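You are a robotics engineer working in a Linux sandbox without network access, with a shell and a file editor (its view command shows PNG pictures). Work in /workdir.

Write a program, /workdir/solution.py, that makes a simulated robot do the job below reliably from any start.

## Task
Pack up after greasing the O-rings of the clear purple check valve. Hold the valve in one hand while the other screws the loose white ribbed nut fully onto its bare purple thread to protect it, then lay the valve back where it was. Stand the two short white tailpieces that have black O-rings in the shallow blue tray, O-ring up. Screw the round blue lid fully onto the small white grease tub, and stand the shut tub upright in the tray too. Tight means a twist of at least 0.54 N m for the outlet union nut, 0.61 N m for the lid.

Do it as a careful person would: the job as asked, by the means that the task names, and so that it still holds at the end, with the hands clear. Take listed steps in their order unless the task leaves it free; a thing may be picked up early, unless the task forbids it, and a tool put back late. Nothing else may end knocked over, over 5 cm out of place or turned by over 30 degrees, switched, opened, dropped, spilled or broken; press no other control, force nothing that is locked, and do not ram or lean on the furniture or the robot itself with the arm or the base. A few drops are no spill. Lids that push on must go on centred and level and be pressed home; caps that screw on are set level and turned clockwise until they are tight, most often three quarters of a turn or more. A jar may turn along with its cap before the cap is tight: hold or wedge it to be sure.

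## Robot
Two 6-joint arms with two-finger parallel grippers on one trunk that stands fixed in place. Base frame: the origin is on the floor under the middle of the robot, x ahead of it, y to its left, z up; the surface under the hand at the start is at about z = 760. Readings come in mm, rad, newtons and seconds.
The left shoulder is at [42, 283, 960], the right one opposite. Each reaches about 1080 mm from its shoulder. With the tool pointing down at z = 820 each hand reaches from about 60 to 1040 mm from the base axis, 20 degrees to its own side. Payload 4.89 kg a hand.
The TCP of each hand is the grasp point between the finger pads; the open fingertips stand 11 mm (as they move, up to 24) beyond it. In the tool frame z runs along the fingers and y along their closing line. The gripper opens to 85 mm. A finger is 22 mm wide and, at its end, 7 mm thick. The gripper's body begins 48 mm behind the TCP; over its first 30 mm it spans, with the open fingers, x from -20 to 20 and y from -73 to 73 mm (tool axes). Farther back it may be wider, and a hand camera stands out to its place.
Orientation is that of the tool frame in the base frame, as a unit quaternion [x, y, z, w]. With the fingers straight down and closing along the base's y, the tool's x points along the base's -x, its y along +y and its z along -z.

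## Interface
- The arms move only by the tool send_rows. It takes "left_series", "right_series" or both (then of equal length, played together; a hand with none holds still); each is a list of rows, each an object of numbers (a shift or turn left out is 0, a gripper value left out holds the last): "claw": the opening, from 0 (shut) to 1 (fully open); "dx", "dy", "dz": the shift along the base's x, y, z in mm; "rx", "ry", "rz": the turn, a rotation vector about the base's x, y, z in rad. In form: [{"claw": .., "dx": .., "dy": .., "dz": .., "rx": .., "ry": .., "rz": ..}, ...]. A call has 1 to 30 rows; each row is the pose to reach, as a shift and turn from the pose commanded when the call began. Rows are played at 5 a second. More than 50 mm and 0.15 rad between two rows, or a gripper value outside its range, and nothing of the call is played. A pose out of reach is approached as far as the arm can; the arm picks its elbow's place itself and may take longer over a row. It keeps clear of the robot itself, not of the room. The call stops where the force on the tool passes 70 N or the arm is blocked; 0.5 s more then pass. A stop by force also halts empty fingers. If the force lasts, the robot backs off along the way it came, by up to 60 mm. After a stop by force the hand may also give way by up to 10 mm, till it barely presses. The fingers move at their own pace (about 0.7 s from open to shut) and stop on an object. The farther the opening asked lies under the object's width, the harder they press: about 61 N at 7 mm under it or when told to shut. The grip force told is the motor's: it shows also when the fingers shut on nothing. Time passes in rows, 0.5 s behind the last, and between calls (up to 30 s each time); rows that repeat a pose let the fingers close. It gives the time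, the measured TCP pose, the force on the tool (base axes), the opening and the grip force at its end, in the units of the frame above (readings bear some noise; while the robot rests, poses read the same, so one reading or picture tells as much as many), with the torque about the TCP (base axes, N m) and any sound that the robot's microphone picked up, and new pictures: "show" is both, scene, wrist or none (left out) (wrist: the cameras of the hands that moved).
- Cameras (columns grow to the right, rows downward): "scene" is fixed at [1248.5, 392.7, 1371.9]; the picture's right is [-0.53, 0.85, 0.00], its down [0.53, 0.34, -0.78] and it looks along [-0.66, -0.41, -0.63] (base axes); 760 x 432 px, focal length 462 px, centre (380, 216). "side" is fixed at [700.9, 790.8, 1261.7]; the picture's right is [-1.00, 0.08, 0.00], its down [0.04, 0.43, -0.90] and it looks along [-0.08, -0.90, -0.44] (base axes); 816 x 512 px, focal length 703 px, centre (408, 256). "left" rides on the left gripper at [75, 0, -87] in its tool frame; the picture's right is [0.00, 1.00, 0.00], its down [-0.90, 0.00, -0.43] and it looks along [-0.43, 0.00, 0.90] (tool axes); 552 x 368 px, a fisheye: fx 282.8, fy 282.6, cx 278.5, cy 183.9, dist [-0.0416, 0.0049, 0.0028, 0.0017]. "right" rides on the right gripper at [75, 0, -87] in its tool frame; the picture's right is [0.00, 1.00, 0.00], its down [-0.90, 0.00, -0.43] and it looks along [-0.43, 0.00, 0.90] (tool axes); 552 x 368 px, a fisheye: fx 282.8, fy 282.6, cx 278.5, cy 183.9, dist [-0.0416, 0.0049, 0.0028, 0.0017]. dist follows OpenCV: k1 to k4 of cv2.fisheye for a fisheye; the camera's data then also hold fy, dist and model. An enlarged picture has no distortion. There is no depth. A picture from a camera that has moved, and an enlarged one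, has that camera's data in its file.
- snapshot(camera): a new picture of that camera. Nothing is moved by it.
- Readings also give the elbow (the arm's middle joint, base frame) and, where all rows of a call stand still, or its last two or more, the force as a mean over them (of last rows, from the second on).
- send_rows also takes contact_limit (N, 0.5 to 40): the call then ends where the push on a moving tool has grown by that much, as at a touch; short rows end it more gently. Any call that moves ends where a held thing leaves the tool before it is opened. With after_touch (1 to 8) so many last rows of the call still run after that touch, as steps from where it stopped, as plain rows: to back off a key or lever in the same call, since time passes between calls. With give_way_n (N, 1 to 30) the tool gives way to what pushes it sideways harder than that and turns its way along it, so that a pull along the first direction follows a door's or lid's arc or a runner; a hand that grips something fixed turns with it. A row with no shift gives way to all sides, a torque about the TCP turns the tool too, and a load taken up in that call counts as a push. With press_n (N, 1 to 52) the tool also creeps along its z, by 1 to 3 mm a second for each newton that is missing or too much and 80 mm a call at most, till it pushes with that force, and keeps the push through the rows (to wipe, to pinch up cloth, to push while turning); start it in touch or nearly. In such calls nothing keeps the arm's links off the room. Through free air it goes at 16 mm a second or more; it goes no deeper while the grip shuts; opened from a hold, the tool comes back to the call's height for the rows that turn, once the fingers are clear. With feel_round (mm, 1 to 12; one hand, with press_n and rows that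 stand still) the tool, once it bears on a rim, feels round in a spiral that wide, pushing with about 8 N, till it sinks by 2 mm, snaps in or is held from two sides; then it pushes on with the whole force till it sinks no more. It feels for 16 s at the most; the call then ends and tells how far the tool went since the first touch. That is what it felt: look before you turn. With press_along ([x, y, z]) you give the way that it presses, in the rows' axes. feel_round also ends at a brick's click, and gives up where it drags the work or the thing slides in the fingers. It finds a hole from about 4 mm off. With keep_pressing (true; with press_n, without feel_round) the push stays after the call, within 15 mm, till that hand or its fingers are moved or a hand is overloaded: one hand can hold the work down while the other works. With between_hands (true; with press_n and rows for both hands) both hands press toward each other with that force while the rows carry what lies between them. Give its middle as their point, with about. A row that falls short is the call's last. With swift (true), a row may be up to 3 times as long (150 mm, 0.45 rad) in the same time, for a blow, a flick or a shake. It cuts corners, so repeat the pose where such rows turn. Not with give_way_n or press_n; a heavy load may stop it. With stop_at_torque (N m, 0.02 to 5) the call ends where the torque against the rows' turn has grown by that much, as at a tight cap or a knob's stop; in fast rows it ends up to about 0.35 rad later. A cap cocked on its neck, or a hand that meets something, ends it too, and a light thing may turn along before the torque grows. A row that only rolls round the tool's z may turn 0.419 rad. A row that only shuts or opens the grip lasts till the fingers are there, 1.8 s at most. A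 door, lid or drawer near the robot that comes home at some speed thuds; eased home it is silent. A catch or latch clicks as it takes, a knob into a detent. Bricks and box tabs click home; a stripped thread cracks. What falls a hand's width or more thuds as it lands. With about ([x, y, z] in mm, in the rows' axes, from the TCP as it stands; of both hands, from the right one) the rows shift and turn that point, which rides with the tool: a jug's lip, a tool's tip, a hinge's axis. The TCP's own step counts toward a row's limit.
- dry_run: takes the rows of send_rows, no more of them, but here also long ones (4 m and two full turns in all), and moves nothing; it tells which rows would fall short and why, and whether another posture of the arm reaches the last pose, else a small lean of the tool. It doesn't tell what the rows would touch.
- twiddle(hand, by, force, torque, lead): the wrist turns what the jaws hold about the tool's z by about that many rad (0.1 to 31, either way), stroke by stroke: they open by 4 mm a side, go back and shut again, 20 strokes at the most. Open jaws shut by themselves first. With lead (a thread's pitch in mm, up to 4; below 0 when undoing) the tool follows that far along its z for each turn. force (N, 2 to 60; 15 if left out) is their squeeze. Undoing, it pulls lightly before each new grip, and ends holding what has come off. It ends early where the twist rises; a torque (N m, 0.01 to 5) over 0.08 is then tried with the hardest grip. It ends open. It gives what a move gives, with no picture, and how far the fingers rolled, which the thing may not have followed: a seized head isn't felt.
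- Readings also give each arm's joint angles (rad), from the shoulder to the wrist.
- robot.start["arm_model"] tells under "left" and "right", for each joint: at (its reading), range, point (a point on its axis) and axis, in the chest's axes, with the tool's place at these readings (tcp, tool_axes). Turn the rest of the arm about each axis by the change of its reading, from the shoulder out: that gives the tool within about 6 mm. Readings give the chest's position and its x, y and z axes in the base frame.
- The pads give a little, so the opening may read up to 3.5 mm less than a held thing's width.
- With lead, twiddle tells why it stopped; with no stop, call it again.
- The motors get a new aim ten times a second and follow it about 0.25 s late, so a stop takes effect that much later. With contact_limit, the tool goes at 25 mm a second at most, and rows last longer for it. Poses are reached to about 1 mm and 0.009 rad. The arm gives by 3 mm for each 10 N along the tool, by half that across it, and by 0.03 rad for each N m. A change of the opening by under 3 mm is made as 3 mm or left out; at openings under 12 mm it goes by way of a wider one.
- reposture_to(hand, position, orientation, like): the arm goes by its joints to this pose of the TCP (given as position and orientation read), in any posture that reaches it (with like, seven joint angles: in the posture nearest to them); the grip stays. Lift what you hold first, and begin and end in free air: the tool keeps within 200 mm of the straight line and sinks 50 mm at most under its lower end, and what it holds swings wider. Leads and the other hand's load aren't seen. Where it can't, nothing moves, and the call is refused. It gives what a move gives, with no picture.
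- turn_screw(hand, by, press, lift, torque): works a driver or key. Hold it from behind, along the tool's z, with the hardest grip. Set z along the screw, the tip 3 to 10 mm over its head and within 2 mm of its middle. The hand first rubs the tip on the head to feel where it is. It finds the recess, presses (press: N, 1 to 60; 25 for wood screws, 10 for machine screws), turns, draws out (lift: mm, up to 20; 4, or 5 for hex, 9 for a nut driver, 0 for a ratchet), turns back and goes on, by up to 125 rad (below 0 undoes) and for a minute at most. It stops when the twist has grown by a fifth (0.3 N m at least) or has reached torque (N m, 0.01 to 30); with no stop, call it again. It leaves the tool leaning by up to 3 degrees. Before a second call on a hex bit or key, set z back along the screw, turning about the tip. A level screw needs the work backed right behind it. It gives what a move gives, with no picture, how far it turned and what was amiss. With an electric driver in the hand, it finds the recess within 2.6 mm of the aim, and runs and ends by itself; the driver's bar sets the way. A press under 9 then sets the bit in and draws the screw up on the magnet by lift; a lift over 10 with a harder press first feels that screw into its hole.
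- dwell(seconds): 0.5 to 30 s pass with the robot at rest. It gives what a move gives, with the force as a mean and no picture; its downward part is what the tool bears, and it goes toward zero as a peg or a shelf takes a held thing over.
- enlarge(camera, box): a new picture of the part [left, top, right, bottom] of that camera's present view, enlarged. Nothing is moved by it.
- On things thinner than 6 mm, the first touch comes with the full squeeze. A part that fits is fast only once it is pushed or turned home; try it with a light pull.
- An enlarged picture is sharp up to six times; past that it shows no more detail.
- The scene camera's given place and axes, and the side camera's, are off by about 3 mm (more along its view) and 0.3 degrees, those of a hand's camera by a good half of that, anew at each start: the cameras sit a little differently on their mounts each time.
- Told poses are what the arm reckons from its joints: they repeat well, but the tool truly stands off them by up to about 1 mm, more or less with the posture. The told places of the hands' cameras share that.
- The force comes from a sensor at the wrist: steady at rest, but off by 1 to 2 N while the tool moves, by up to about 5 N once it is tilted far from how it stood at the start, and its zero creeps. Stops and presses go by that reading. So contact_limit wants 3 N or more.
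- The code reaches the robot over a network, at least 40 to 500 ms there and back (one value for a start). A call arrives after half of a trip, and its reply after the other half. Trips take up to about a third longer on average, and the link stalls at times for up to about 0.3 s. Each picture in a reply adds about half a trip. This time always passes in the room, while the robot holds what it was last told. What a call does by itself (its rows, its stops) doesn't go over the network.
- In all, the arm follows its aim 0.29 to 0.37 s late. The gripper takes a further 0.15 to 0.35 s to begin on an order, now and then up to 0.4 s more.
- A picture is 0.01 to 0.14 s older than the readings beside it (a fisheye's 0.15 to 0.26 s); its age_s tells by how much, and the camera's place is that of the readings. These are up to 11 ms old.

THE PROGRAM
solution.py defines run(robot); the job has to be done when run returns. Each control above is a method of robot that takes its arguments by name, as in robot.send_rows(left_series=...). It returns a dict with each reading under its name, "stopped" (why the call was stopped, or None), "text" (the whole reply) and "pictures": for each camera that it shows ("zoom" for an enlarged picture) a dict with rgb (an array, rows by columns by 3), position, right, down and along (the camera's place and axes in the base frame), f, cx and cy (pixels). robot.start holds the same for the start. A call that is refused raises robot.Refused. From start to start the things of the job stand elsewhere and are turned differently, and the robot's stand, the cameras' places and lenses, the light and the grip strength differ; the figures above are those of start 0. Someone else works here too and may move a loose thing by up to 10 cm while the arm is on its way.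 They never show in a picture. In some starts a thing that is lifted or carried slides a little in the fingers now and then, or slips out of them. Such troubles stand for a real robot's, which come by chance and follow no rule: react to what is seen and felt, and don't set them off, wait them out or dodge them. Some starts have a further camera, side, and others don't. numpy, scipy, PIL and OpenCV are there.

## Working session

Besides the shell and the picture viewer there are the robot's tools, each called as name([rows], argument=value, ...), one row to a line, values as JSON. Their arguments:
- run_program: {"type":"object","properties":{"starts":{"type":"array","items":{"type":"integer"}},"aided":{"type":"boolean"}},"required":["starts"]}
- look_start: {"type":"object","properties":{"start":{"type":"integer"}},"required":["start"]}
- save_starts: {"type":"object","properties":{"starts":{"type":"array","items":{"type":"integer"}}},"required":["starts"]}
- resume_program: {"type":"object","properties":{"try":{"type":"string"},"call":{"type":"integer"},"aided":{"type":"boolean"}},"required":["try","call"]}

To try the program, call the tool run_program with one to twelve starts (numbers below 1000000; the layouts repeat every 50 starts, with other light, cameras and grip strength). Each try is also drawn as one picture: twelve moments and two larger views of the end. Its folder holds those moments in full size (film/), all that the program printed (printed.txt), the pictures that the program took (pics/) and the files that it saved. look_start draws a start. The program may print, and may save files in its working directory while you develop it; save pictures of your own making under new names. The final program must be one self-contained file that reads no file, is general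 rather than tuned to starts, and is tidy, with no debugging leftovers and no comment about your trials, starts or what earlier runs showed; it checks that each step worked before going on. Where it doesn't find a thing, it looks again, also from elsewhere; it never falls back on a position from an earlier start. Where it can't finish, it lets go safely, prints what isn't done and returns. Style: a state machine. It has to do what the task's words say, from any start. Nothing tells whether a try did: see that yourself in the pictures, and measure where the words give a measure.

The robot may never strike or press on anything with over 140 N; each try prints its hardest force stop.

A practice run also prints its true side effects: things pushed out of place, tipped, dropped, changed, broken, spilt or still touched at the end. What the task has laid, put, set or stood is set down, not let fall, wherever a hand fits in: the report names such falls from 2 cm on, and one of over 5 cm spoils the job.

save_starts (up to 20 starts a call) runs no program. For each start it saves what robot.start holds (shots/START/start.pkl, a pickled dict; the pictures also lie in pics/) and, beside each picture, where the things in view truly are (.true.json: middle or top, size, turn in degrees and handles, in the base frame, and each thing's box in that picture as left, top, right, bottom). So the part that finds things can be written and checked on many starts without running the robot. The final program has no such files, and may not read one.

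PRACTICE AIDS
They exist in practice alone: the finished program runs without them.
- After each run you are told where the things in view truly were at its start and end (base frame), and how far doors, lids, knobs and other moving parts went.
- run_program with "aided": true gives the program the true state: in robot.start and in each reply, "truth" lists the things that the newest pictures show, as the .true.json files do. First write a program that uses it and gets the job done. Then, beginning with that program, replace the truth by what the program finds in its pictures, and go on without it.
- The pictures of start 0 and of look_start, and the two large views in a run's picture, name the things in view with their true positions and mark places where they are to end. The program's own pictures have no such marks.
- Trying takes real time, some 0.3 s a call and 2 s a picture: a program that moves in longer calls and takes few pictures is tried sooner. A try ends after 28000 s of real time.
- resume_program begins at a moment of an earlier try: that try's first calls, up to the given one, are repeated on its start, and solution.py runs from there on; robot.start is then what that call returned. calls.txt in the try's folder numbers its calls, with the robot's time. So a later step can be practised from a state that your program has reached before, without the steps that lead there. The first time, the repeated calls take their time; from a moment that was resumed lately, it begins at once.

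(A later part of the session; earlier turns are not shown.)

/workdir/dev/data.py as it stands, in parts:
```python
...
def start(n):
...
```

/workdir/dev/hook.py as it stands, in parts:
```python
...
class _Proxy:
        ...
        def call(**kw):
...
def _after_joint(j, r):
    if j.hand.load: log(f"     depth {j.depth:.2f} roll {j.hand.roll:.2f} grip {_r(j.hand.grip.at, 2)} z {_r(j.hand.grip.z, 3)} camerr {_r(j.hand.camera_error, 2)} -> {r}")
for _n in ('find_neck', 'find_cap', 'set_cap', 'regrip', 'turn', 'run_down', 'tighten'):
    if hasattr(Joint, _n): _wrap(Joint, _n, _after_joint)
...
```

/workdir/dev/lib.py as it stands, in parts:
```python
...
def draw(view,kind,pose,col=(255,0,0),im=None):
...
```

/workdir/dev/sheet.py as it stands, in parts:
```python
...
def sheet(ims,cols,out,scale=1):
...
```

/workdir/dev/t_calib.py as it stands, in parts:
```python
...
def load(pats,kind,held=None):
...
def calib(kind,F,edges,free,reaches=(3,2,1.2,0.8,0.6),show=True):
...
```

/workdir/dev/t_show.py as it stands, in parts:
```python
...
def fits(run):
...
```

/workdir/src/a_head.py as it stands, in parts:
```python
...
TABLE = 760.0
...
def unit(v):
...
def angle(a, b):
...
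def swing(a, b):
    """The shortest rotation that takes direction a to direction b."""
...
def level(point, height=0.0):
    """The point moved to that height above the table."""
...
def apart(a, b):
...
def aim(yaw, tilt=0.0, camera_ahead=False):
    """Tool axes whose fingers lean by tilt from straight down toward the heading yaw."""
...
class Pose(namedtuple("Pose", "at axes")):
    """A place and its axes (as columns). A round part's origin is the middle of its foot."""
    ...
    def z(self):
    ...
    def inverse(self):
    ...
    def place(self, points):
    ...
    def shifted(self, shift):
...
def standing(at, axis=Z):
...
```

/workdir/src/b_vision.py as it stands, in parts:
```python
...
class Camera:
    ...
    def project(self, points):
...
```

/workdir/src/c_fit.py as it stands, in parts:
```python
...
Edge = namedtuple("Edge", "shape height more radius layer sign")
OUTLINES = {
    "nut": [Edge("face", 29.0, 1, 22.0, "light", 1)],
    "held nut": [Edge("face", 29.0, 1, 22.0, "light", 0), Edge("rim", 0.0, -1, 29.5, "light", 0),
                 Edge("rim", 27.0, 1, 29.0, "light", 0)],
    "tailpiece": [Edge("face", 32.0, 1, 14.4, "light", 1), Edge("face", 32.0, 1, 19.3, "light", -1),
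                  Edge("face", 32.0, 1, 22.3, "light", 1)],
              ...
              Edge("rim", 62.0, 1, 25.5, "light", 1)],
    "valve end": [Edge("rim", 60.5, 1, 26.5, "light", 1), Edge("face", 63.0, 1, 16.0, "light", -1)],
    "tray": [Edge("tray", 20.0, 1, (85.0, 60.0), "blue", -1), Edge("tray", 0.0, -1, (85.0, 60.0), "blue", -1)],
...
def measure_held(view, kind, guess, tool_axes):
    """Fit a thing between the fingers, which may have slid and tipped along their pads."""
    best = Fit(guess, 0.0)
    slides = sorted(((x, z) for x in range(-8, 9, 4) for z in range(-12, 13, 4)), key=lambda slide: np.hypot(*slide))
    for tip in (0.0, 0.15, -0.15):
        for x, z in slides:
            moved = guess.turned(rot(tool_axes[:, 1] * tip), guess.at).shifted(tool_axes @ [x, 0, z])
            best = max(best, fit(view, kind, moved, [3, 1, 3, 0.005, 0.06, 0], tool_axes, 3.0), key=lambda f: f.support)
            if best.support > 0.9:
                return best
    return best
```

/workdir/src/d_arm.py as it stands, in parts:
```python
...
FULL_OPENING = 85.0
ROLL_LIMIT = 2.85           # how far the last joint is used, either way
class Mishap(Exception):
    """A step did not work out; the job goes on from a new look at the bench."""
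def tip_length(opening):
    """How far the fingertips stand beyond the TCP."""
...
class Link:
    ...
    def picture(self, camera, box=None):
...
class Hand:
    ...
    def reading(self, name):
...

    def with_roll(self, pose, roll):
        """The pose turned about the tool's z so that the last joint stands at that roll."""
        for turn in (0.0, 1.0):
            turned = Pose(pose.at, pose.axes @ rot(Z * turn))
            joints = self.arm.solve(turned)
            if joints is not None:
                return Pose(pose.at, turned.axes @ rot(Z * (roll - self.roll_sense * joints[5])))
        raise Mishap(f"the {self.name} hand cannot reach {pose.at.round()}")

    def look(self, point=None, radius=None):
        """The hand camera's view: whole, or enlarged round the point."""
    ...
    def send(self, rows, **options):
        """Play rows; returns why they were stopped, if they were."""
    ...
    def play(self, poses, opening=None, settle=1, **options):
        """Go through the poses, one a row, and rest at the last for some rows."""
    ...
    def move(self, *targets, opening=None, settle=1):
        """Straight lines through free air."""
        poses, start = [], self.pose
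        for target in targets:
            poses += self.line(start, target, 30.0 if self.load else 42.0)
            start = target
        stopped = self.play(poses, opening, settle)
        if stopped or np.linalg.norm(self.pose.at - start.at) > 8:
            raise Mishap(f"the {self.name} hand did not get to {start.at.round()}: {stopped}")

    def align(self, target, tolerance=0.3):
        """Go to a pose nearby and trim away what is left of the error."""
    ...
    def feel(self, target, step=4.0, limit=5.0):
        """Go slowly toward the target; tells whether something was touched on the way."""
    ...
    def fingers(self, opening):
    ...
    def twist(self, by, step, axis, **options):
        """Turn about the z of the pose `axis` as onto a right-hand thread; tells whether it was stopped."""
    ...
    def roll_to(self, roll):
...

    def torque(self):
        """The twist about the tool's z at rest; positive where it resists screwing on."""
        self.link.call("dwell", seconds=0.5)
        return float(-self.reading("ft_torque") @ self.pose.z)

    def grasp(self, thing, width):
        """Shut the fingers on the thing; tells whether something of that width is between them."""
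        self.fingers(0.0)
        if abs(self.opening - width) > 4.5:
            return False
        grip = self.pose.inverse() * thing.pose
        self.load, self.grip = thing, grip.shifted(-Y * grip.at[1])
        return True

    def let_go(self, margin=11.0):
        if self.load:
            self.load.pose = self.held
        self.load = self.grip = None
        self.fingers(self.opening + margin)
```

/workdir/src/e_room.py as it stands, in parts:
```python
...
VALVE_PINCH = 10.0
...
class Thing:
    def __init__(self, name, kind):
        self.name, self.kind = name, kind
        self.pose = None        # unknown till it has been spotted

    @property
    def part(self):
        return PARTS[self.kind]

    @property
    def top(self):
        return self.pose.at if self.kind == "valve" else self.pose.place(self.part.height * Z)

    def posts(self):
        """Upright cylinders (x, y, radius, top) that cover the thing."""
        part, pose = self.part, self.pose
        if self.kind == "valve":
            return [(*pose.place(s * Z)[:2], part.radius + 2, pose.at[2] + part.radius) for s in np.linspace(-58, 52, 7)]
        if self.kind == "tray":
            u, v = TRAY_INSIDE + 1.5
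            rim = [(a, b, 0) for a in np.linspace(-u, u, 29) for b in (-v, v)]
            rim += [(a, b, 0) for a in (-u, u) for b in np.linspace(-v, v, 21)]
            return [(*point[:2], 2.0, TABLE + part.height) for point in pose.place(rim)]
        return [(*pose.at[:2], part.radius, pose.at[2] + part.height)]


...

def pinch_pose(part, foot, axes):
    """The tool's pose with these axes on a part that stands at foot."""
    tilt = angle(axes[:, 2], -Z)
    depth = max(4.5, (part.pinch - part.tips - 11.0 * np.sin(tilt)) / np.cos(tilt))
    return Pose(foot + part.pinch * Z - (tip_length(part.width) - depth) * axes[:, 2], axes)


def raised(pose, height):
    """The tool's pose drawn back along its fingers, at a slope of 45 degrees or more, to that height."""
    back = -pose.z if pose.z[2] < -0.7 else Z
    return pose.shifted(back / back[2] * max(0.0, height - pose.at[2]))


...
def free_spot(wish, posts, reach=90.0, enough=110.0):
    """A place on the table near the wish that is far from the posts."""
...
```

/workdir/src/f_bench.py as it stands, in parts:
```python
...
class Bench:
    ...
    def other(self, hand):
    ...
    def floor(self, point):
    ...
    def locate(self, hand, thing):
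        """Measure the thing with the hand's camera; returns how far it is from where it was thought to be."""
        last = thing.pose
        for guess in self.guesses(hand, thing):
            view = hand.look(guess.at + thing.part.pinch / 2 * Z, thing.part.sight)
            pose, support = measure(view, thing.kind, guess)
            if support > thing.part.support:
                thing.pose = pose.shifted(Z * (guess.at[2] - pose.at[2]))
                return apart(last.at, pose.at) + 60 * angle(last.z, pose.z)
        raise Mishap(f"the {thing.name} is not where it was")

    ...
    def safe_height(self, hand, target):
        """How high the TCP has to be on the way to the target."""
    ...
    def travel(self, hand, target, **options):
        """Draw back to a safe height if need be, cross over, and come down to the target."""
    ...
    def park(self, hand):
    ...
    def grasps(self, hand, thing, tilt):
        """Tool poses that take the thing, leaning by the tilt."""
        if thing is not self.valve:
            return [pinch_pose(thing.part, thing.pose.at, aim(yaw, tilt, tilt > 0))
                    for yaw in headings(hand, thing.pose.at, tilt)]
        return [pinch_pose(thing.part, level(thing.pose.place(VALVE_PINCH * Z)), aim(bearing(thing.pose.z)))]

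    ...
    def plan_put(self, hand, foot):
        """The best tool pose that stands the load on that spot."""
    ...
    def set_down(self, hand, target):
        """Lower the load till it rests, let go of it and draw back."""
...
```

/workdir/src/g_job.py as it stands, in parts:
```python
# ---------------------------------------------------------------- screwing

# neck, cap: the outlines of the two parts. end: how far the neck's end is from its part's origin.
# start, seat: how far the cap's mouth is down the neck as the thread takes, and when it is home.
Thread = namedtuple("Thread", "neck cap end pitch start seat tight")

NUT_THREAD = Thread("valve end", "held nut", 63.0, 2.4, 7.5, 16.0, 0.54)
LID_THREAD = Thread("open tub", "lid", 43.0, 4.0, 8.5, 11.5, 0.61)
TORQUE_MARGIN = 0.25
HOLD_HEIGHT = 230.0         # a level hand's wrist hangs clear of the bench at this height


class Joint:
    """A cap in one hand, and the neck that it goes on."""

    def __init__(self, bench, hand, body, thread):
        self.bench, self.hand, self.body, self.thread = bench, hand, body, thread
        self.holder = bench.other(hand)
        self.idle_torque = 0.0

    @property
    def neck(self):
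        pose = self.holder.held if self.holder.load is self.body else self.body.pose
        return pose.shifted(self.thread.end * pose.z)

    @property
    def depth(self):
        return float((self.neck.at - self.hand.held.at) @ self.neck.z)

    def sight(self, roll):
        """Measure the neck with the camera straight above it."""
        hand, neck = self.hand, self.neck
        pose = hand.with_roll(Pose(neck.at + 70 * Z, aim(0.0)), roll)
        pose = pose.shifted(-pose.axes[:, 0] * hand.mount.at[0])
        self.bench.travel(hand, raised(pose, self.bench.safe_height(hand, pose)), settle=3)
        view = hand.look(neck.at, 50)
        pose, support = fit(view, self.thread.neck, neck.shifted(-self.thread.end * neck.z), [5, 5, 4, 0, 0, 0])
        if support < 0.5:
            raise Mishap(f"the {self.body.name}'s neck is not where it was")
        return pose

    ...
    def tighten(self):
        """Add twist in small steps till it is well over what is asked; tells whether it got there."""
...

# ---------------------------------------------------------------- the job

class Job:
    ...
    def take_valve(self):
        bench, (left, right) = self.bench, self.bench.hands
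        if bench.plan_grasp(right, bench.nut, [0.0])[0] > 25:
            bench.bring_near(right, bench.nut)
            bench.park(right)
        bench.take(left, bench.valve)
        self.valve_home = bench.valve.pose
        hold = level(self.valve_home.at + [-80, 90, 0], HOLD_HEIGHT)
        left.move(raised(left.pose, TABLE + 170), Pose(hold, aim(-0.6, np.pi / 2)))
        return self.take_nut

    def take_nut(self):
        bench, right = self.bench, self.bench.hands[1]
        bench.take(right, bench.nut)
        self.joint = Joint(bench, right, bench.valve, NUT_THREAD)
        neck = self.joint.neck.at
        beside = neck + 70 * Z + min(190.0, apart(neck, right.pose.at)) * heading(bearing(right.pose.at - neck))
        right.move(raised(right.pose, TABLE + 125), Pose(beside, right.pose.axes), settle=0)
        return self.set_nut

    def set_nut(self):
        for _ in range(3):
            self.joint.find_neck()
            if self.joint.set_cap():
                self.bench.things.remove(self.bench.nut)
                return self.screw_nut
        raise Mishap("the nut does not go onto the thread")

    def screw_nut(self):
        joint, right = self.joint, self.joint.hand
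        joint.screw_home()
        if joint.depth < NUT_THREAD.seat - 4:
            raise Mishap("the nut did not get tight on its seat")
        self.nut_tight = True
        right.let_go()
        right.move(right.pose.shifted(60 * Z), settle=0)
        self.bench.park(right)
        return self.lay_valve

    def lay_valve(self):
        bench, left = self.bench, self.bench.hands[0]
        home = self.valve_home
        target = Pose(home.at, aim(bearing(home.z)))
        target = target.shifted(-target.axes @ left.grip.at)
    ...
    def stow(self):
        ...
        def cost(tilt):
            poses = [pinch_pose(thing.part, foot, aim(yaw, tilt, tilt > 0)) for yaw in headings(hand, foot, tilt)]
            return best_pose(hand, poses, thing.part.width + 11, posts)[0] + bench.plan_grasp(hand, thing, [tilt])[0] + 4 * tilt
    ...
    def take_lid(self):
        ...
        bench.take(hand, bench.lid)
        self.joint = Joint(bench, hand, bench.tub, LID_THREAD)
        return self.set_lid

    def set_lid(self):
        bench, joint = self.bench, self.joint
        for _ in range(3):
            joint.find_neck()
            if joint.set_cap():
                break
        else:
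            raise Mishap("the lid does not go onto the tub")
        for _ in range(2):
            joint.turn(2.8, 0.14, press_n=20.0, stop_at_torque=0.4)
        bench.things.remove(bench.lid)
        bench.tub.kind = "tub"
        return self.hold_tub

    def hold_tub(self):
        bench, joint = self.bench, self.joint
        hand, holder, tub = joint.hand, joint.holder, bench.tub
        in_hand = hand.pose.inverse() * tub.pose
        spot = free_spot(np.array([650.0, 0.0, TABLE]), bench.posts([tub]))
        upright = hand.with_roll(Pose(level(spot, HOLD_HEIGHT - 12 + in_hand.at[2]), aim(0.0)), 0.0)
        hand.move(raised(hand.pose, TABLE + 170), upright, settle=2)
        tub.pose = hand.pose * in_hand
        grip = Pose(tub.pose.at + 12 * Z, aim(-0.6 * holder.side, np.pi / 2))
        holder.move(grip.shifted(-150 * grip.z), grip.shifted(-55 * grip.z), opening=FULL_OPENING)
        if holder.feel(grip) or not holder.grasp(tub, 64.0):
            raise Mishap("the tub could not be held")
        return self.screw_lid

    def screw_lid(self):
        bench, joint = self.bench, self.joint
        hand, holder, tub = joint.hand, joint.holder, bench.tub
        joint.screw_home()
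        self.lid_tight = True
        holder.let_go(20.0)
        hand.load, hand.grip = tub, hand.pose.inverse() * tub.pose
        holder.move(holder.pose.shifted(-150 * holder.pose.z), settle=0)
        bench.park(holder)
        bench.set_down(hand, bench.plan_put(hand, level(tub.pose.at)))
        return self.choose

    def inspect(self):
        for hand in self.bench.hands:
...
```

View /workdir/view/a.png

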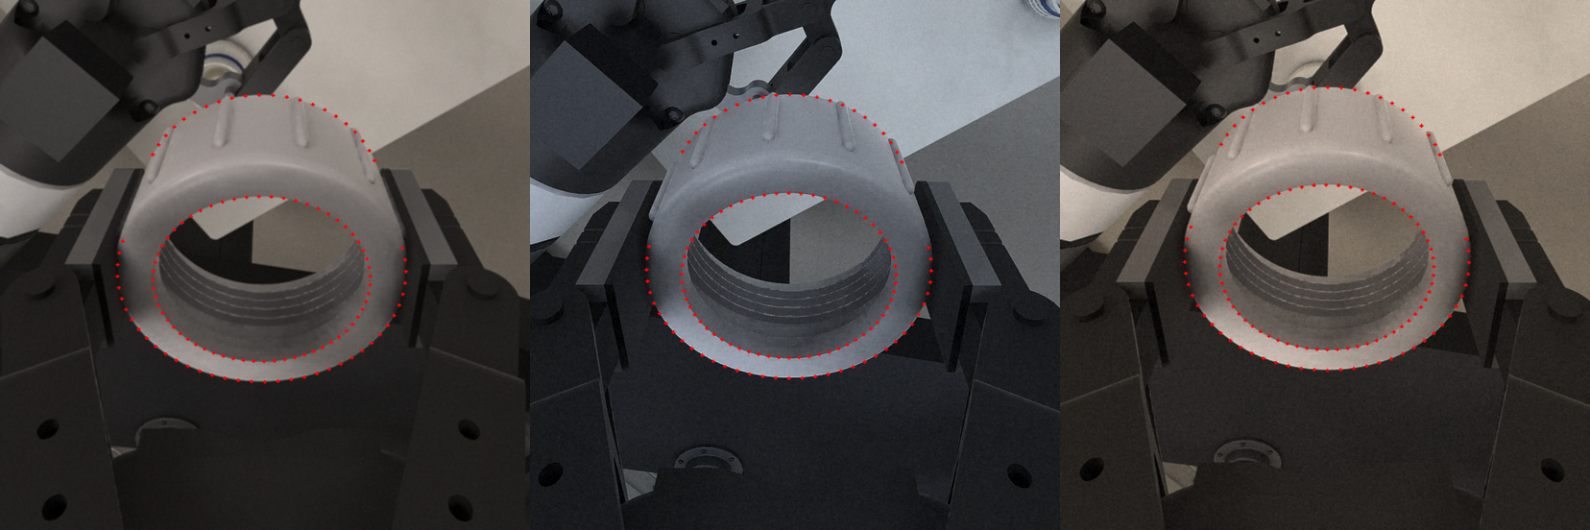

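```bash
cd /workdir/dev && sed -i 's/"held nut": \[Edge("face", 29.0, 1, 22.0, "light", 0), Edge("rim", 0.0, -1, 29.5, "light", 0),/"held nut": [Edge("face", 28.5, 1, 22.05, "light", 0), Edge("rim", 0.0, -1, 30.3, "light", 0),/; s/Edge("rim", 27.0, 1, 29.0, "light", 0)\]/Edge("rim", 28.15, 1, 29.3, "light", -1)]/; s/"nut": \[Edge("face", 29.0, 1, 22.0, "light", 1)\]/"nut": [Edge("face", 28.5, 1, 22.05, "light", 1)]/' ../src/c_fit.py && python - <<'EOF'
import sys; sys.path.insert(0,'/workdir/dev')
from t_calib import *
for f in load(['007_start2','008_*'],'held nut'):
    ax=Rotation.from_quat(f['r']['right_orientation']).as_matrix(); t=time.time()
    p,s=measure_held(f['view'],'held nut',f['guess'],ax); print(f['run'],(p.at-f['true'].at).round(1),(ax.T@p.z).round(3),round(s,2),round(time.time()-t,2))
F=load(['007_*','008_*'],'nut'); e,off=calib('nut',F,OUTLINES['nut'],['r']); print([(f['run'][-1],o[2].round(1).item()) for f,o in zip(F,off)])
F=load(['007_start2','008_*'],'valve end'); print(len(F))
E=[Edge("rim",60.5,1,26.5,"light",1),Edge("face",63,1,16.0,"light",-1),Edge("face",63,1,13.7,"light",1)]
e,off=calib('valve end',F,E,['r','r','r']); print([(f['run'][-1],o[2].round(1).item()) for f,o in zip(F,off)])
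v=F[2]['view']; c=v.project(F[2]['true'].place(63*Z)).astype(int); im=v.picture['rgb'][max(0,c[1]-330):c[1]+330,c[0]-330:c[0]+330]
im2=draw(v,'_',F[2]['true'].shifted(off[2]))[max(0,c[1]-330):c[1]+330,c[0]-330:c[0]+330]
sheet([(255*(im/255.)**0.6).astype(np.uint8),im2],2,'/workdir/view/a.png')
EOF
```

```text
007_start2 [-0.9  0.8 -2.7] [-0.003 -0.    -1.   ] 0.9 1.91
008_start0 [ 0.7 -0.3  2.6] [-0.001 -0.005 -1.   ] 0.88 1.9
008_start1 [-0.4  0.2  2.5] [ 0.002 -0.002 -1.   ] 0.88 1.89
008_start2 [-0.4  0.7 -2.2] [-0.009 -0.007 -1.   ] 0.89 1.89
008_start3 [ 0.2  0.8 -2.5] [ 0.007 -0.    -1.   ] 0.82 1.89
008_start4 [ 1.1  0.4 -1.2] [ 0.011  0.006 -1.   ] 0.83 1.9
008_start5 [ 1.5 -0.2  1.4] [-0.005  0.003 -1.   ] 0.87 1.86
('face', 28.5, 1, 22.0, 'light', 1) n 1617 in.3 0.97 mad 0.023
offset mean [ 0.86 -0.17  0.37] sd [0.64 1.41 2.16]
[('0', 2.3), ('0', 2.2), ('0', 2.7), ('1', 2.3), ('1', 2.3), ('1', 2.6), ('2', -2.6), ('2', -2.6), ('3', -2.7), ('3', -2.0), ('0', 2.4), ('0', 2.5), ('0', 2.8), ('1', 2.3), ('1', 2.3), ('1', 2.6), ('2', -2.6), ('2', -2.3), ('3', -2.2), ('3', -2.1), ('4', -1.1), ('4', -0.9), ('4', -1.5), ('4', -1.0), ('5', 1.4), ('5', 1.3), ('5', 1.6)]
12
('rim', 60.5, 1, 26.28, 'light', 1) n 637 in.3 0.85 mad 0.095
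('face', 63.0, 1, 15.95, 'light', -1) n 698 in.3 0.92 mad 0.067
('face', 63.0, 1, 13.31, 'light', 1) n 563 in.3 0.66 mad 0.175
offset mean [0.46 0.39 0.03] sd [1.33 0.99 1.67]
[('2', -1.2), ('2', -0.8), ('0', 2.6), ('0', 2.8), ('2', -1.2), ('2', -1.0), ('3', -1.2), ('3', -1.3), ('3', -1.1), ('3', -1.2), ('5', 1.9), ('5', 2.2)]
```

View /workdir/view/a.png

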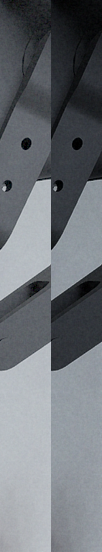

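```bash
cd /workdir/dev && for s in 1 4; do python lg.py 008_start$s 0 58 "~ clear|~ outlet union|^==|!|bring|set_down" | cut -c1-110 | awk 'NR>1' | head -24; done; python - <<'EOF'
import sys; sys.path.insert(0,'/workdir/dev')
from t_calib import *
ims=[]
for run in ('008_start0','008_start1'):
    f=[f for f in fits(run) if f['kind']=='valve end'][0]
    print([(n,f['truth'][n]['centre'],f['truth'][n].get('tilt')) for n in ('clear check valve','inlet union nut','valve flap') if n in f['truth']],f['eye'].round(1))
    v=f['view']; c=v.project(f['pose'].place(63*Z)).astype(int); r=200
    im=np.pad(v.picture['rgb'],((r,r),(r,r),(0,0)))[c[1]:c[1]+2*r,c[0]:c[0]+2*r]
    ims.append(cv2.resize((255*(im/255.)**0.6).astype(np.uint8),(640,640)))
sheet(ims,2,'/workdir/view/a.png')
EOF
```

```text
== take_valve  #14
~ clear check valve [691,-55,853] yaw 111 tilt 90 in left [10,0.1,0.2]
~ clear check valve [612,34,980] yaw 57 tilt 4 in left [10.4,0.1,1.5]
== take_nut  #24
~ outlet union nut [863,-86,814] yaw 45 tilt 0 in right [1.7,0.2,7.2]
~ outlet union nut [780,-47,1105] yaw 45 tilt 0 in right [1.8,0.4,7.5]
== set_nut  #34
~ outlet union nut [683,50,1106] yaw 34 tilt 0 in right [1.7,0.5,7.3]
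~ outlet union nut [539,20,1105] yaw -146 tilt 0 in right [2.2,-0.5,7.7]
~ outlet union nut [611,35,1094] yaw -146 tilt 4 in right [1.2,0.3,7.4]
~ outlet union nut [610,36,1070] yaw -141 tilt 4 in right [1.2,-0.3,7.9]
~ outlet union nut [611,36,1056] yaw -141 tilt 5 in left [-66.4,1.4,-0.4] in right [2,-0.5,7.6]
== screw_nut  #44
~ clear check valve [611,35,978] yaw 57 tilt 2 in left [10.6,0.2,1.1]
~ outlet union nut [609,37,1049] yaw -21 tilt 2 in left [-60.4,-0.6,-1.7] in right [1.5,0,8.2]
~ outlet union nut [612,36,1048] yaw -105 tilt 1 in left [-59.8,0.5,0.5] in right [2.1,0.1,7.8]
~ outlet union nut [611,34,1050] yaw -106 tilt 0 in left [-60.5,-0.5,0.9] in right [-0.6,2.9,3.6]
~ outlet union nut [611,36,1049] yaw -106 tilt 1 in left [-60.1,0,1] in right [1.2,0.2,4.1]
~ clear check valve [610,35,977] yaw 57 tilt 0 in left [10.5,-0.3,0.8]
~ outlet union nut [610,36,1046] yaw 108 tilt 0 in left [-58.5,0.4,0.1] in right [0.3,0.2,4.3]
~ outlet union nut [608,37,1046] yaw 51 tilt 1 in left [-58.1,-0.2,-1.9] in right [2,0.6,4.2]
~ clear check valve [610,35,979] yaw 58 tilt 1 in left [10.5,-0.2,-0.8] in right [-2,1.5,66.7]
~ outlet union nut [609,36,1047] yaw -72 tilt 1 in left [-57.5,0.1,-2.1] in right [-1.1,1.3,-1.3]
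== take_valve  #14
- bring_near ['right','nut'] #14
~ outlet union nut [898,-50,814] yaw 45 tilt 0 in right [0.1,-0.5,8.1]
- set_down ['right',''] #21
~ outlet union nut [717,-181,820] yaw 35 tilt 0 in right [0.1,0.3,8.5]
~ outlet union nut [717,-181,779] yaw 35 tilt 0 in right [0.3,-1,8.8]
~ outlet union nut [718,-181,775] yaw 35 tilt 0 in right [0.6,-0.1,8.3]
~ clear check valve [726,-18,854] yaw 111 tilt 90 in left [9.5,0.3,-0.9]
~ clear check valve [647,71,980] yaw 56 tilt 2 in left [9.6,0.2,1.5]
== take_nut  #37
~ outlet union nut [717,-182,814] yaw 35 tilt 0 in right [3.1,0.4,7.6]
~ outlet union nut [697,-111,1099] yaw 34 tilt 0 in right [2,0.1,13.9]
== set_nut  #45
~ outlet union nut [714,83,1095] yaw 27 tilt 1 in right [2.9,0.4,17.2]
~ outlet union nut [576,56,1096] yaw -153 tilt 1 in right [2.2,-0.3,17.8]
~ outlet union nut [642,70,1085] yaw -152 tilt 11 in right [2.4,-0.2,17.4]
~ outlet union nut [643,71,1060] yaw -153 tilt 11 in left [-69.9,-2,-2.3] in right [2.7,-0.2,17.4]
~ outlet union nut [642,71,1054] yaw -153 tilt 11 in left [-65.1,-2.5,-2.6] in right [1.8,-0.1,17.7]
~ clear check valve [649,71,978] yaw 57 tilt 1 in left [10,0.1,1.7]
~ outlet union nut [647,72,1049] yaw -152 tilt 1 in left [-61,-0.7,-1.1] in right [1.5,-0.2,17.9]
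~ clear check valve [647,71,979] yaw 56 tilt 1 in left [10.5,0.4,1.3]
~ outlet union nut [649,71,1076] yaw -152 tilt 2 in right [2.1,-0,17.3]
! find_neck: the right hand cannot reach [ 718.   89. 1111.]
! set_nut: the right hand cannot reach [ 718.   89. 1111.]
[('clear check valve', [612.0, 37.0, 979.0], 1), ('inlet union nut', [612.0, 37.0, 917.0], 179), ('valve flap', [612.0, 37.0, 961.0], None)] [ 613.3   35.9 1200.6]
[('clear check valve', [611.0, 34.0, 980.0], 4), ('inlet union nut', [615.0, 32.0, 919.0], 176), ('valve flap', [612.0, 34.0, 963.0], None)] [ 611.2   34.9 1201.1]
```

View /workdir/view/a.png

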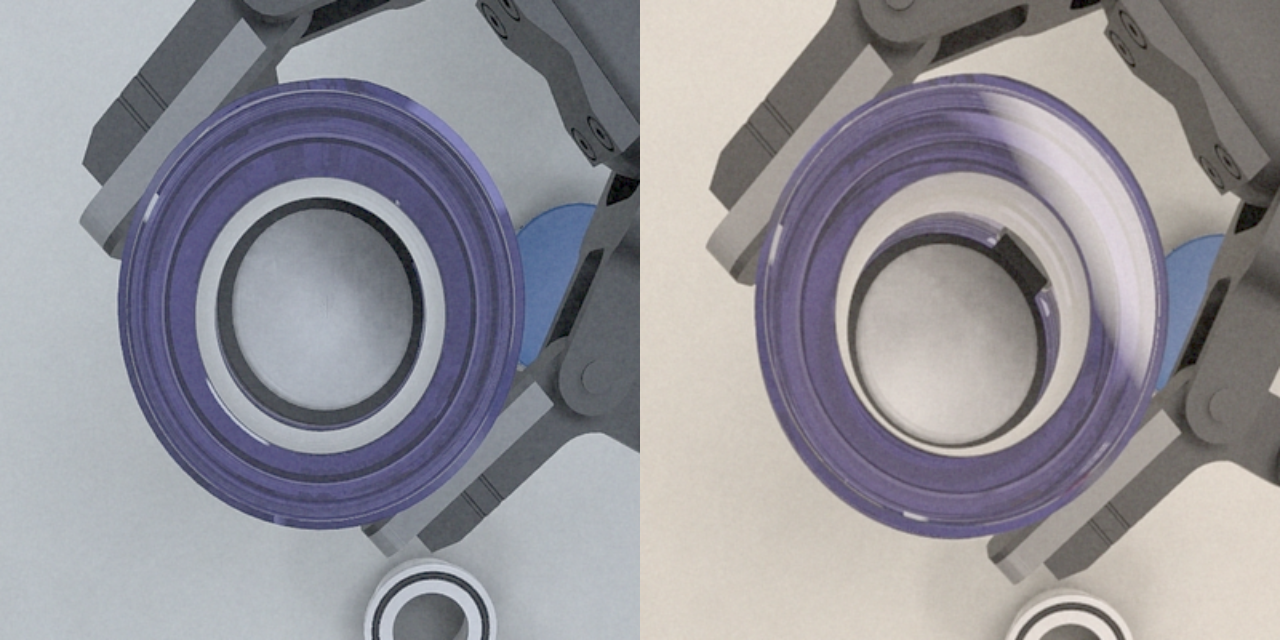

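```bash
cd /workdir
python - <<'EOF'
p='src/c_fit.py'; s=open(p).read()
s=s.replace('"nut": [Edge("face", 28.5, 1, 22.05, "light", 1)]','"nut": [Edge("face", 28.5, 1, 22.0, "light", 1)]')
s=s.replace('"valve end": [Edge("rim", 60.5, 1, 26.5, "light", 1), Edge("face", 63.0, 1, 16.0, "light", -1)],',
 '"valve end": [Edge("rim", 60.5, 1, 26.3, "light", 1), Edge("face", 63.0, 1, 15.95, "light", -1),\n                  Edge("face", -15.0, 1, 17.5, "light", -1)],')
s=s.replace("[3, 1, 3, 0.005, 0.06, 0], tool_axes","[3, 2, 3, 0.008, 0.06, 0.008], tool_axes")
s=s.replace("for tip in (0.0, 0.15, -0.15):","for tip in (0.0, 0.08, -0.08, 0.2, -0.2):")
open(p,'w').write(s)
EOF
cd dev && python - <<'EOF'
import sys; sys.path.insert(0,'/workdir/dev')
from t_calib import *
F=load(['007_start2','008_*'],'valve end')
e,off=calib('valve end',F,OUTLINES['valve end'],['r','r','r'],show=False); OUTLINES['valve end']=e
for run in ('008_start0','008_start1','008_start2','008_start3','008_start4','008_start5'):
  for f in fits(run):
    if f['kind']=='valve end':
        ax=Rotation.from_quat(f['r']['left_orientation']).as_matrix(); t=time.time()
        p,s=measure_held(f['view'],'valve end',f['guess'],ax); T=f['truth']; c=np.array(T['clear check valve']['centre']); z=unit(c-np.array(T['inlet union nut']['centre']))
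        print(f['run'],(p.place(63*Z)-c-63*z).round(1),p.z.round(3),z.round(3),round(s,2),round(time.time()-t,2))
EOF
```

```text
('rim', 60.5, 1, 26.07, 'light', 1) n 620 in.3 0.82 mad 0.095
('face', 63.0, 1, 15.84, 'light', -1) n 668 in.3 0.85 mad 0.081
('face', -15.0, 1, 17.94, 'light', -1) n 379 in.3 0.66 mad 0.2
offset mean [0.55 0.26 0.03] sd [1.2  1.11 1.61]
008_start0 [ 1.5 -0.9  4.4] [0.007 0.007 1.   ] [0. 0. 1.] 0.84 3.87
008_start0 [2.7 0.2 4.3] [0.004 0.01  1.   ] [0. 0. 1.] 0.83 3.91
008_start1 [ 1.8 -0.5  4.5] [-0.06   0.03   0.998] [-0.065  0.033  0.997] 0.87 2.57
008_start1 [1.3 0.7 4.8] [-0.06   0.034  0.998] [-0.065  0.033  0.997] 0.78 2.15
008_start2 [ 0.  -0.2 -0.3] [0.008 0.004 1.   ] [0.016 0.    1.   ] 0.81 2.13
008_start2 [-1.1  1.1  0.1] [0.007 0.005 1.   ] [0.016 0.    1.   ] 0.79 2.18
008_start3 [-0.1  3.4  0. ] [-0.003 -0.01   1.   ] [ 0.016 -0.016  1.   ] 0.8 2.21
008_start3 [-2.  -0.5  0. ] [ 0.    -0.007  1.   ] [ 0.016 -0.016  1.   ] 0.8 2.86
008_start3 [-0.3  1.1 -0.2] [-0.007 -0.009  1.   ] [-0.016  0.     1.   ] 0.81 2.65
008_start3 [-0.5  1.2 -0.2] [-0.006 -0.006  1.   ] [-0.016  0.     1.   ] 0.82 2.44
008_start4 [ 2.4 -0.3  1. ] [-0.018  0.004  1.   ] [-0.033  0.016  0.999] 0.81 3.33
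008_start4 [-0.1 -0.   1. ] [-0.012  0.006  1.   ] [-0.033  0.016  0.999] 0.82 3.06
008_start5 [ 2.4 -1.4  3.3] [0.012 0.002 1.   ] [0.016 0.    1.   ] 0.79 3.18
008_start5 [1.3 0.1 3.4] [0.01 0.   1.  ] [0.016 0.    1.   ] 0.81 3.27
```

```bash
cd /workdir && python - <<'EOF'
p='src/c_fit.py'; s=open(p).read()
s=s.replace('Edge("rim", 60.5, 1, 26.3, "light", 1), Edge("face", 63.0, 1, 15.95, "light", -1),','Edge("rim", 60.5, 1, 26.42, "light", 1), Edge("face", 63.0, 1, 16.05, "light", -1),')
s=s.replace('Edge("face", -15.0, 1, 17.5, "light", -1)','Edge("face", -15.0, 1, 18.1, "light", -1)')
s=s.replace("if best.support > 0.9:","if best.support > 0.88:")
open(p,'w').write(s)

p='src/d_arm.py'; s=open(p).read()
s=s.replace('''        stopped = self.play(poses, opening, settle)
        if stopped or''','''        stopped = self.play(poses, opening, settle)
        if not stopped and 3 < np.linalg.norm(self.pose.at - start.at) < 25:
            stopped = self.play([start])
        if stopped or''')
open(p,'w').write(s)

p='src/f_bench.py'; s=open(p).read()
s=s.replace('''                thing.pose = pose.shifted(Z * (guess.at[2] - pose.at[2]))
''','''                too_high = (pose.at[2] - self.floor(pose.at)[2]) * Z
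                if thing.kind in ("nut", "tailpiece", "lid", "open tub"):
                    hand.camera_error = hand.camera_error + 0.7 * too_high @ hand.pose.axes
                thing.pose = pose.shifted(Z * (guess.at[2] - pose.at[2]))
''')
open(p,'w').write(s)

p='src/g_job.py'; s=open(p).read()
a=s.index('# ---------------------------------------------------------------- the job')
s='''# ---------------------------------------------------------------- screwing

# neck, cap: the outlines of the two parts. end: how far the neck's end is from its part's origin.
# start: how far the cap drops over the neck before the thread takes. run: how far it then turns, at least.
Thread = namedtuple("Thread", "neck cap end start run tight")

NUT_THREAD = Thread("valve end", "held nut", 63.0, 5.5, 19.0, 0.54)
LID_THREAD = Thread("open tub", "lid", 43.0, 8.5, 3.5, 0.61)
TORQUE_MARGIN = 0.28
HOLD_HEIGHT = 230.0         # a level hand's wrist hangs clear of the bench at this height


class Joint:
    """A cap in one hand, and the neck that it goes on."""

    def __init__(self, bench, hand, cap, body, thread):
        self.bench, self.hand, self.cap, self.body, self.thread = bench, hand, cap, body, thread
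        self.holder = bench.other(hand)
        self.idle_torque = 0.0
        self.turned = 0.0

    @property
    def neck(self):
        pose = self.holder.held if self.holder.load is self.body else self.body.pose
        return pose.shifted(self.thread.end * pose.z)

    @property
    def depth(self):
        return float((self.neck.at - self.hand.held.at) @ self.neck.z)

    def sight(self, roll):
        """Measure the neck with the camera straight above it."""
        hand, holder = self.hand, self.holder
        for _ in range(3):
            neck = self.neck
            pose = hand.with_roll(Pose(neck.at + 70 * Z, aim(0.0)), roll)
            pose = pose.shifted(-pose.axes[:, 0] * hand.mount.at[0])
            self.bench.travel(hand, raised(pose, self.bench.safe_height(hand, pose)), settle=3)
            if holder.load is self.body:
                found = measure_held(hand.look(neck.at, 55), self.thread.neck, holder.held, holder.pose.axes)
                if found.support < 0.45:
                    raise Mishap(f"the {self.body.name} sits badly in the {holder.name} hand")
                holder.grip = holder.pose.inverse() * found.pose
            else:
                self.bench.locate(hand, self.body)
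            if apart(neck.at, self.neck.at) < 9:
                return self.neck.at
        raise Mishap(f"the {self.body.name} does not stay put")

    def find_neck(self):
        """Two looks from opposite sides cancel the camera's error, and tell it."""
        first, second = self.sight(np.pi - ROLL_LIMIT), self.sight(-ROLL_LIMIT)
        error = (second - first) / 2 * [1, 1, 0]
        if np.linalg.norm(error) < 4:
            self.hand.camera_error = self.hand.camera_error + error @ self.hand.pose.axes
            if self.holder.load is self.body:
                self.holder.grip = self.holder.grip.shifted(-error @ self.holder.pose.axes)
            else:
                self.body.pose = self.body.pose.shifted(-error)

    def find_cap(self, guess):
        """Measure the cap between the fingers."""
        hand = self.hand
        view = hand.look(guess.place(self.cap.part.height / 2 * Z), 55)
        pose, support = measure_held(view, self.thread.cap, guess, hand.pose.axes)
        if support < 0.5:
            raise Mishap(f"the {self.cap.name} is not between the fingers as it should be")
        return pose

    def check_grip(self):
        self.hand.hold(self.cap, self.find_cap(self.hand.held))

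    def coaxial(self, depth):
        """The tool's pose that has the cap level on the neck's axis, that far down it."""
        neck, held = self.neck, self.hand.held
        return Pose(neck.at - depth * neck.z, swing(held.z, neck.z) @ held.axes) * self.hand.grip.inverse()

    def set_cap(self):
        """Lower the cap over the neck till it rests on the thread."""
        hand, thread = self.hand, self.thread
        for _ in range(4):
            self.find_neck()
            self.check_grip()
            hand.move(self.coaxial(-30.0), settle=0)
            hand.align(self.coaxial(-8.0), 0.4)
            self.idle_torque = hand.torque()
            touched = hand.feel(self.coaxial(thread.start + 9), 1.5, limit=4.0)
            if touched and -2 < self.depth < thread.start / 2:
                hand.send([{}] * 3, press_n=10.0, feel_round=4.0)
            if touched and self.depth > thread.start / 2:
                return
            hand.move(hand.pose.shifted(35 * Z))
        raise Mishap(f"the {self.cap.name} does not go onto the {self.body.name}")

    def regrip(self):
        """Open, turn back, and take the cap again in its middle."""
        hand, cap = self.hand, self.cap
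        hand.let_go(16.0)
        hand.roll_to(-ROLL_LIMIT)
        for _ in range(2):
            cap.pose = self.find_cap(cap.pose)
            if angle(cap.pose.z, self.neck.z) < 0.05:
                cap.pose = standing(cap.pose.at, self.neck.z)
            target = pinch_pose(cap.part, cap.pose, swing(hand.pose.z, -cap.pose.z) @ hand.pose.axes)
            hand.align(target, 0.7)
            if hand.grasp(cap, cap.part.width):
                return
            hand.fingers(cap.part.width + 16)
        raise Mishap(f"the {cap.name} was lost while turning it")

    def turn(self, by, step, **options):
        """Turn the cap on, as far as one call and the wrist allow; tells whether it was stopped."""
        hand = self.hand
        if hand.roll > ROLL_LIMIT - 0.1 or np.hypot(*hand.reading("ft_force")[:2]) > 14:
            self.regrip()
        begun = hand.roll
        stopped = hand.twist(min(by, ROLL_LIMIT - begun, 30 * step - 1e-3), step, hand.held, **options)
        self.turned += hand.roll - begun
        return stopped

    def run_down(self):
        """Turn the cap down till it meets something, slowly as it nears its seat."""
        for _ in range(40):
            left = self.thread.run - self.turned
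            if left < -14:
                break
            by, step = (left, 0.14) if left > 0.5 else (1.0, 0.033)
            if self.turn(by, step, press_n=6.0, stop_at_torque=0.25):
                return
        raise Mishap(f"the {self.cap.name} turns without getting tight")

    def tighten(self):
        """Add twist in small steps till it is well over what is asked; tells whether it got there."""
        torques = [0.0]
        while len(torques) < 30 and (len(torques) < 7 or max(torques) > 0.2):
            missing = self.thread.tight + TORQUE_MARGIN - torques[-1]
            if missing < 0:
                return True
            self.turn(np.clip(0.07 * missing, 0.025, 0.05), 0.03)
            torques.append((self.hand.twist_felt + self.hand.torque()) / 2 - self.idle_torque)
        return np.mean(torques[-5:]) > self.thread.tight + 0.05

    def screw_home(self):
        for _ in range(6):
            self.run_down()
            if self.tighten():
                return
        raise Mishap(f"the {self.cap.name} does not get tight")


'''+s[a:]
s=s.replace('''        hold = level(self.valve_home.at + [-80, 90, 0], HOLD_HEIGHT)
''','''        hold = level(free_spot(np.array([590.0, -10.0, TABLE]), bench.posts(), 45.0), HOLD_HEIGHT)
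''')
s=s.replace("Joint(bench, right, bench.valve, NUT_THREAD)","Joint(bench, right, bench.nut, bench.valve, NUT_THREAD)")
s=s.replace("Joint(bench, hand, bench.tub, LID_THREAD)","Joint(bench, hand, bench.lid, bench.tub, LID_THREAD)")
a=s.index('    def set_nut(self):'); b=s.index('    def lay_valve')
s=s[:a]+'''    def set_nut(self):
        self.joint.set_cap()
        self.bench.things.remove(self.bench.nut)
        return self.screw_nut

    def screw_nut(self):
        joint, right = self.joint, self.joint.hand
        joint.screw_home()
        if joint.turned < NUT_THREAD.run - 4:
            raise Mishap("the nut jammed before it was home")
        self.nut_tight = True
        right.let_go()
        right.move(right.pose.shifted(60 * Z), settle=0)
        self.bench.park(right)
        return self.lay_valve

'''+s[b:]
a=s.index('    def set_lid(self):'); b=s.index('    def inspect')
s=s[:a]+'''    def set_lid(self):
        bench, joint = self.bench, self.joint
        joint.set_cap()
        if np.linalg.norm(joint.hand.held.at - joint.hand.pose.place(22.5 * Z)) > 3.5:
            joint.regrip()
        for _ in range(2):
            joint.turn(2.8, 0.14, press_n=20.0, stop_at_torque=0.4)
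        bench.things.remove(bench.lid)
        bench.tub.kind = "tub"
        return self.hold_tub

    def hold_tub(self):
        bench, joint = self.bench, self.joint
        hand, holder, tub = joint.hand, joint.holder, bench.tub
        spot = level(free_spot(np.array([650.0, 0.0, TABLE]), bench.posts([tub])), HOLD_HEIGHT - TUB_WAIST)
        self.bench.travel(hand, hand.with_roll(Pose(spot + 54 * Z, aim(0.0)), -2.0))
        waist = Pose(spot + TUB_WAIST * Z, aim(-0.6 * holder.side, np.pi / 2))
        holder.move(waist.shifted(-150 * waist.z), waist.shifted(-65 * waist.z), opening=FULL_OPENING)
        joint.check_grip()
        tub.pose = standing(spot)
        hand.align(joint.coaxial(LID_THREAD.end - LID_SEAT), 1.0)
        if holder.feel(waist) or not holder.grasp(tub, 2 * tub.part.radius):
            raise Mishap("the tub could not be held")
        return self.screw_lid

    def screw_lid(self):
        bench, joint = self.bench, self.joint
        hand, holder, tub = joint.hand, joint.holder, bench.tub
        joint.screw_home()
        self.lid_tight = True
        joint.check_grip()
        holder.let_go(20.0)
        hand.hold(tub, hand.held.shifted(-LID_SEAT * hand.held.z))
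        holder.move(holder.pose.shifted(-150 * holder.pose.z), settle=0)
        bench.park(holder)
        bench.set_down(hand, bench.plan_put(hand, level(tub.pose.at)))
        return self.choose

'''+s[b:]
s=s.replace('''TORQUE_MARGIN = 0.28
''','''TORQUE_MARGIN = 0.28
LID_SEAT = 31.5             # heights above the tub's foot: of the shut lid's edge, and of its widest part
TUB_WAIST = 12.0
''')
open(p,'w').write(s)

p='src/d_arm.py'; s=open(p).read()
a=s.index('    def torque(self):'); b=s.index('    def let_go')
s=s[:a]+'''    def torque(self):
        """The twist felt after a rest."""
        self.link.call("dwell", seconds=0.5)
        return self.twist_felt

    def hold(self, thing, pose):
        """Note that the thing, at this pose, is in the fingers; these keep it in their middle."""
        grip = self.pose.inverse() * pose
        self.load, self.grip = thing, grip.shifted(-Y * grip.place(thing.part.pinch * Z * (thing.kind != "valve"))[1])

    def grasp(self, thing, width):
        """Shut the fingers on the thing; tells whether something of that width is between them."""
        self.fingers(0.0)
        if abs(self.opening - width) < 4.5:
            self.hold(thing, thing.pose)
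        return self.load is thing

'''+s[b:]
s=s.replace('''    def with_roll(self''','''    @property
    def twist_felt(self):
        """The torque about the tool's z; positive where it resists screwing on."""
        return float(-self.reading("ft_torque") @ self.pose.z)

    def with_roll(self''')
open(p,'w').write(s)

p='src/e_room.py'; s=open(p).read()
a=s.index('def pinch_pose'); b=s.index('def raised')
s=s[:a]+'''def pinch_pose(part, foot, axes):
    """The tool's pose with these axes on a part that stands at the pose foot."""
    tilt = angle(axes[:, 2], -foot.z)
    depth = max(4.5, (part.pinch - part.tips - 11.0 * np.sin(tilt)) / np.cos(tilt))
    return Pose(foot.place(part.pinch * Z) - (tip_length(part.width) - depth) * axes[:, 2], axes)


'''+s[b:]
open(p,'w').write(s)
p='src/f_bench.py'; s=open(p).read()
s=s.replace("pinch_pose(thing.part, thing.pose.at, aim","pinch_pose(thing.part, thing.pose, aim").replace("level(thing.pose.place(VALVE_PINCH * Z)), aim","standing(level(thing.pose.place(VALVE_PINCH * Z))), aim")
open(p,'w').write(s)
p='src/g_job.py'; s=open(p).read()
s=s.replace("pinch_pose(thing.part, foot, aim","pinch_pose(thing.part, standing(foot), aim")
open(p,'w').write(s)
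p='dev/hook.py'; s=open(p).read()
s=s.replace("'find_neck', 'find_cap', 'set_cap'","'find_neck', 'check_grip', 'set_cap'").replace("roll {j.hand.roll:.2f}","roll {j.hand.roll:.2f} turned {j.turned:.2f}")
open(p,'w').write(s)
EOF
python dev/build.py hook
```

```text
1458 lines
```

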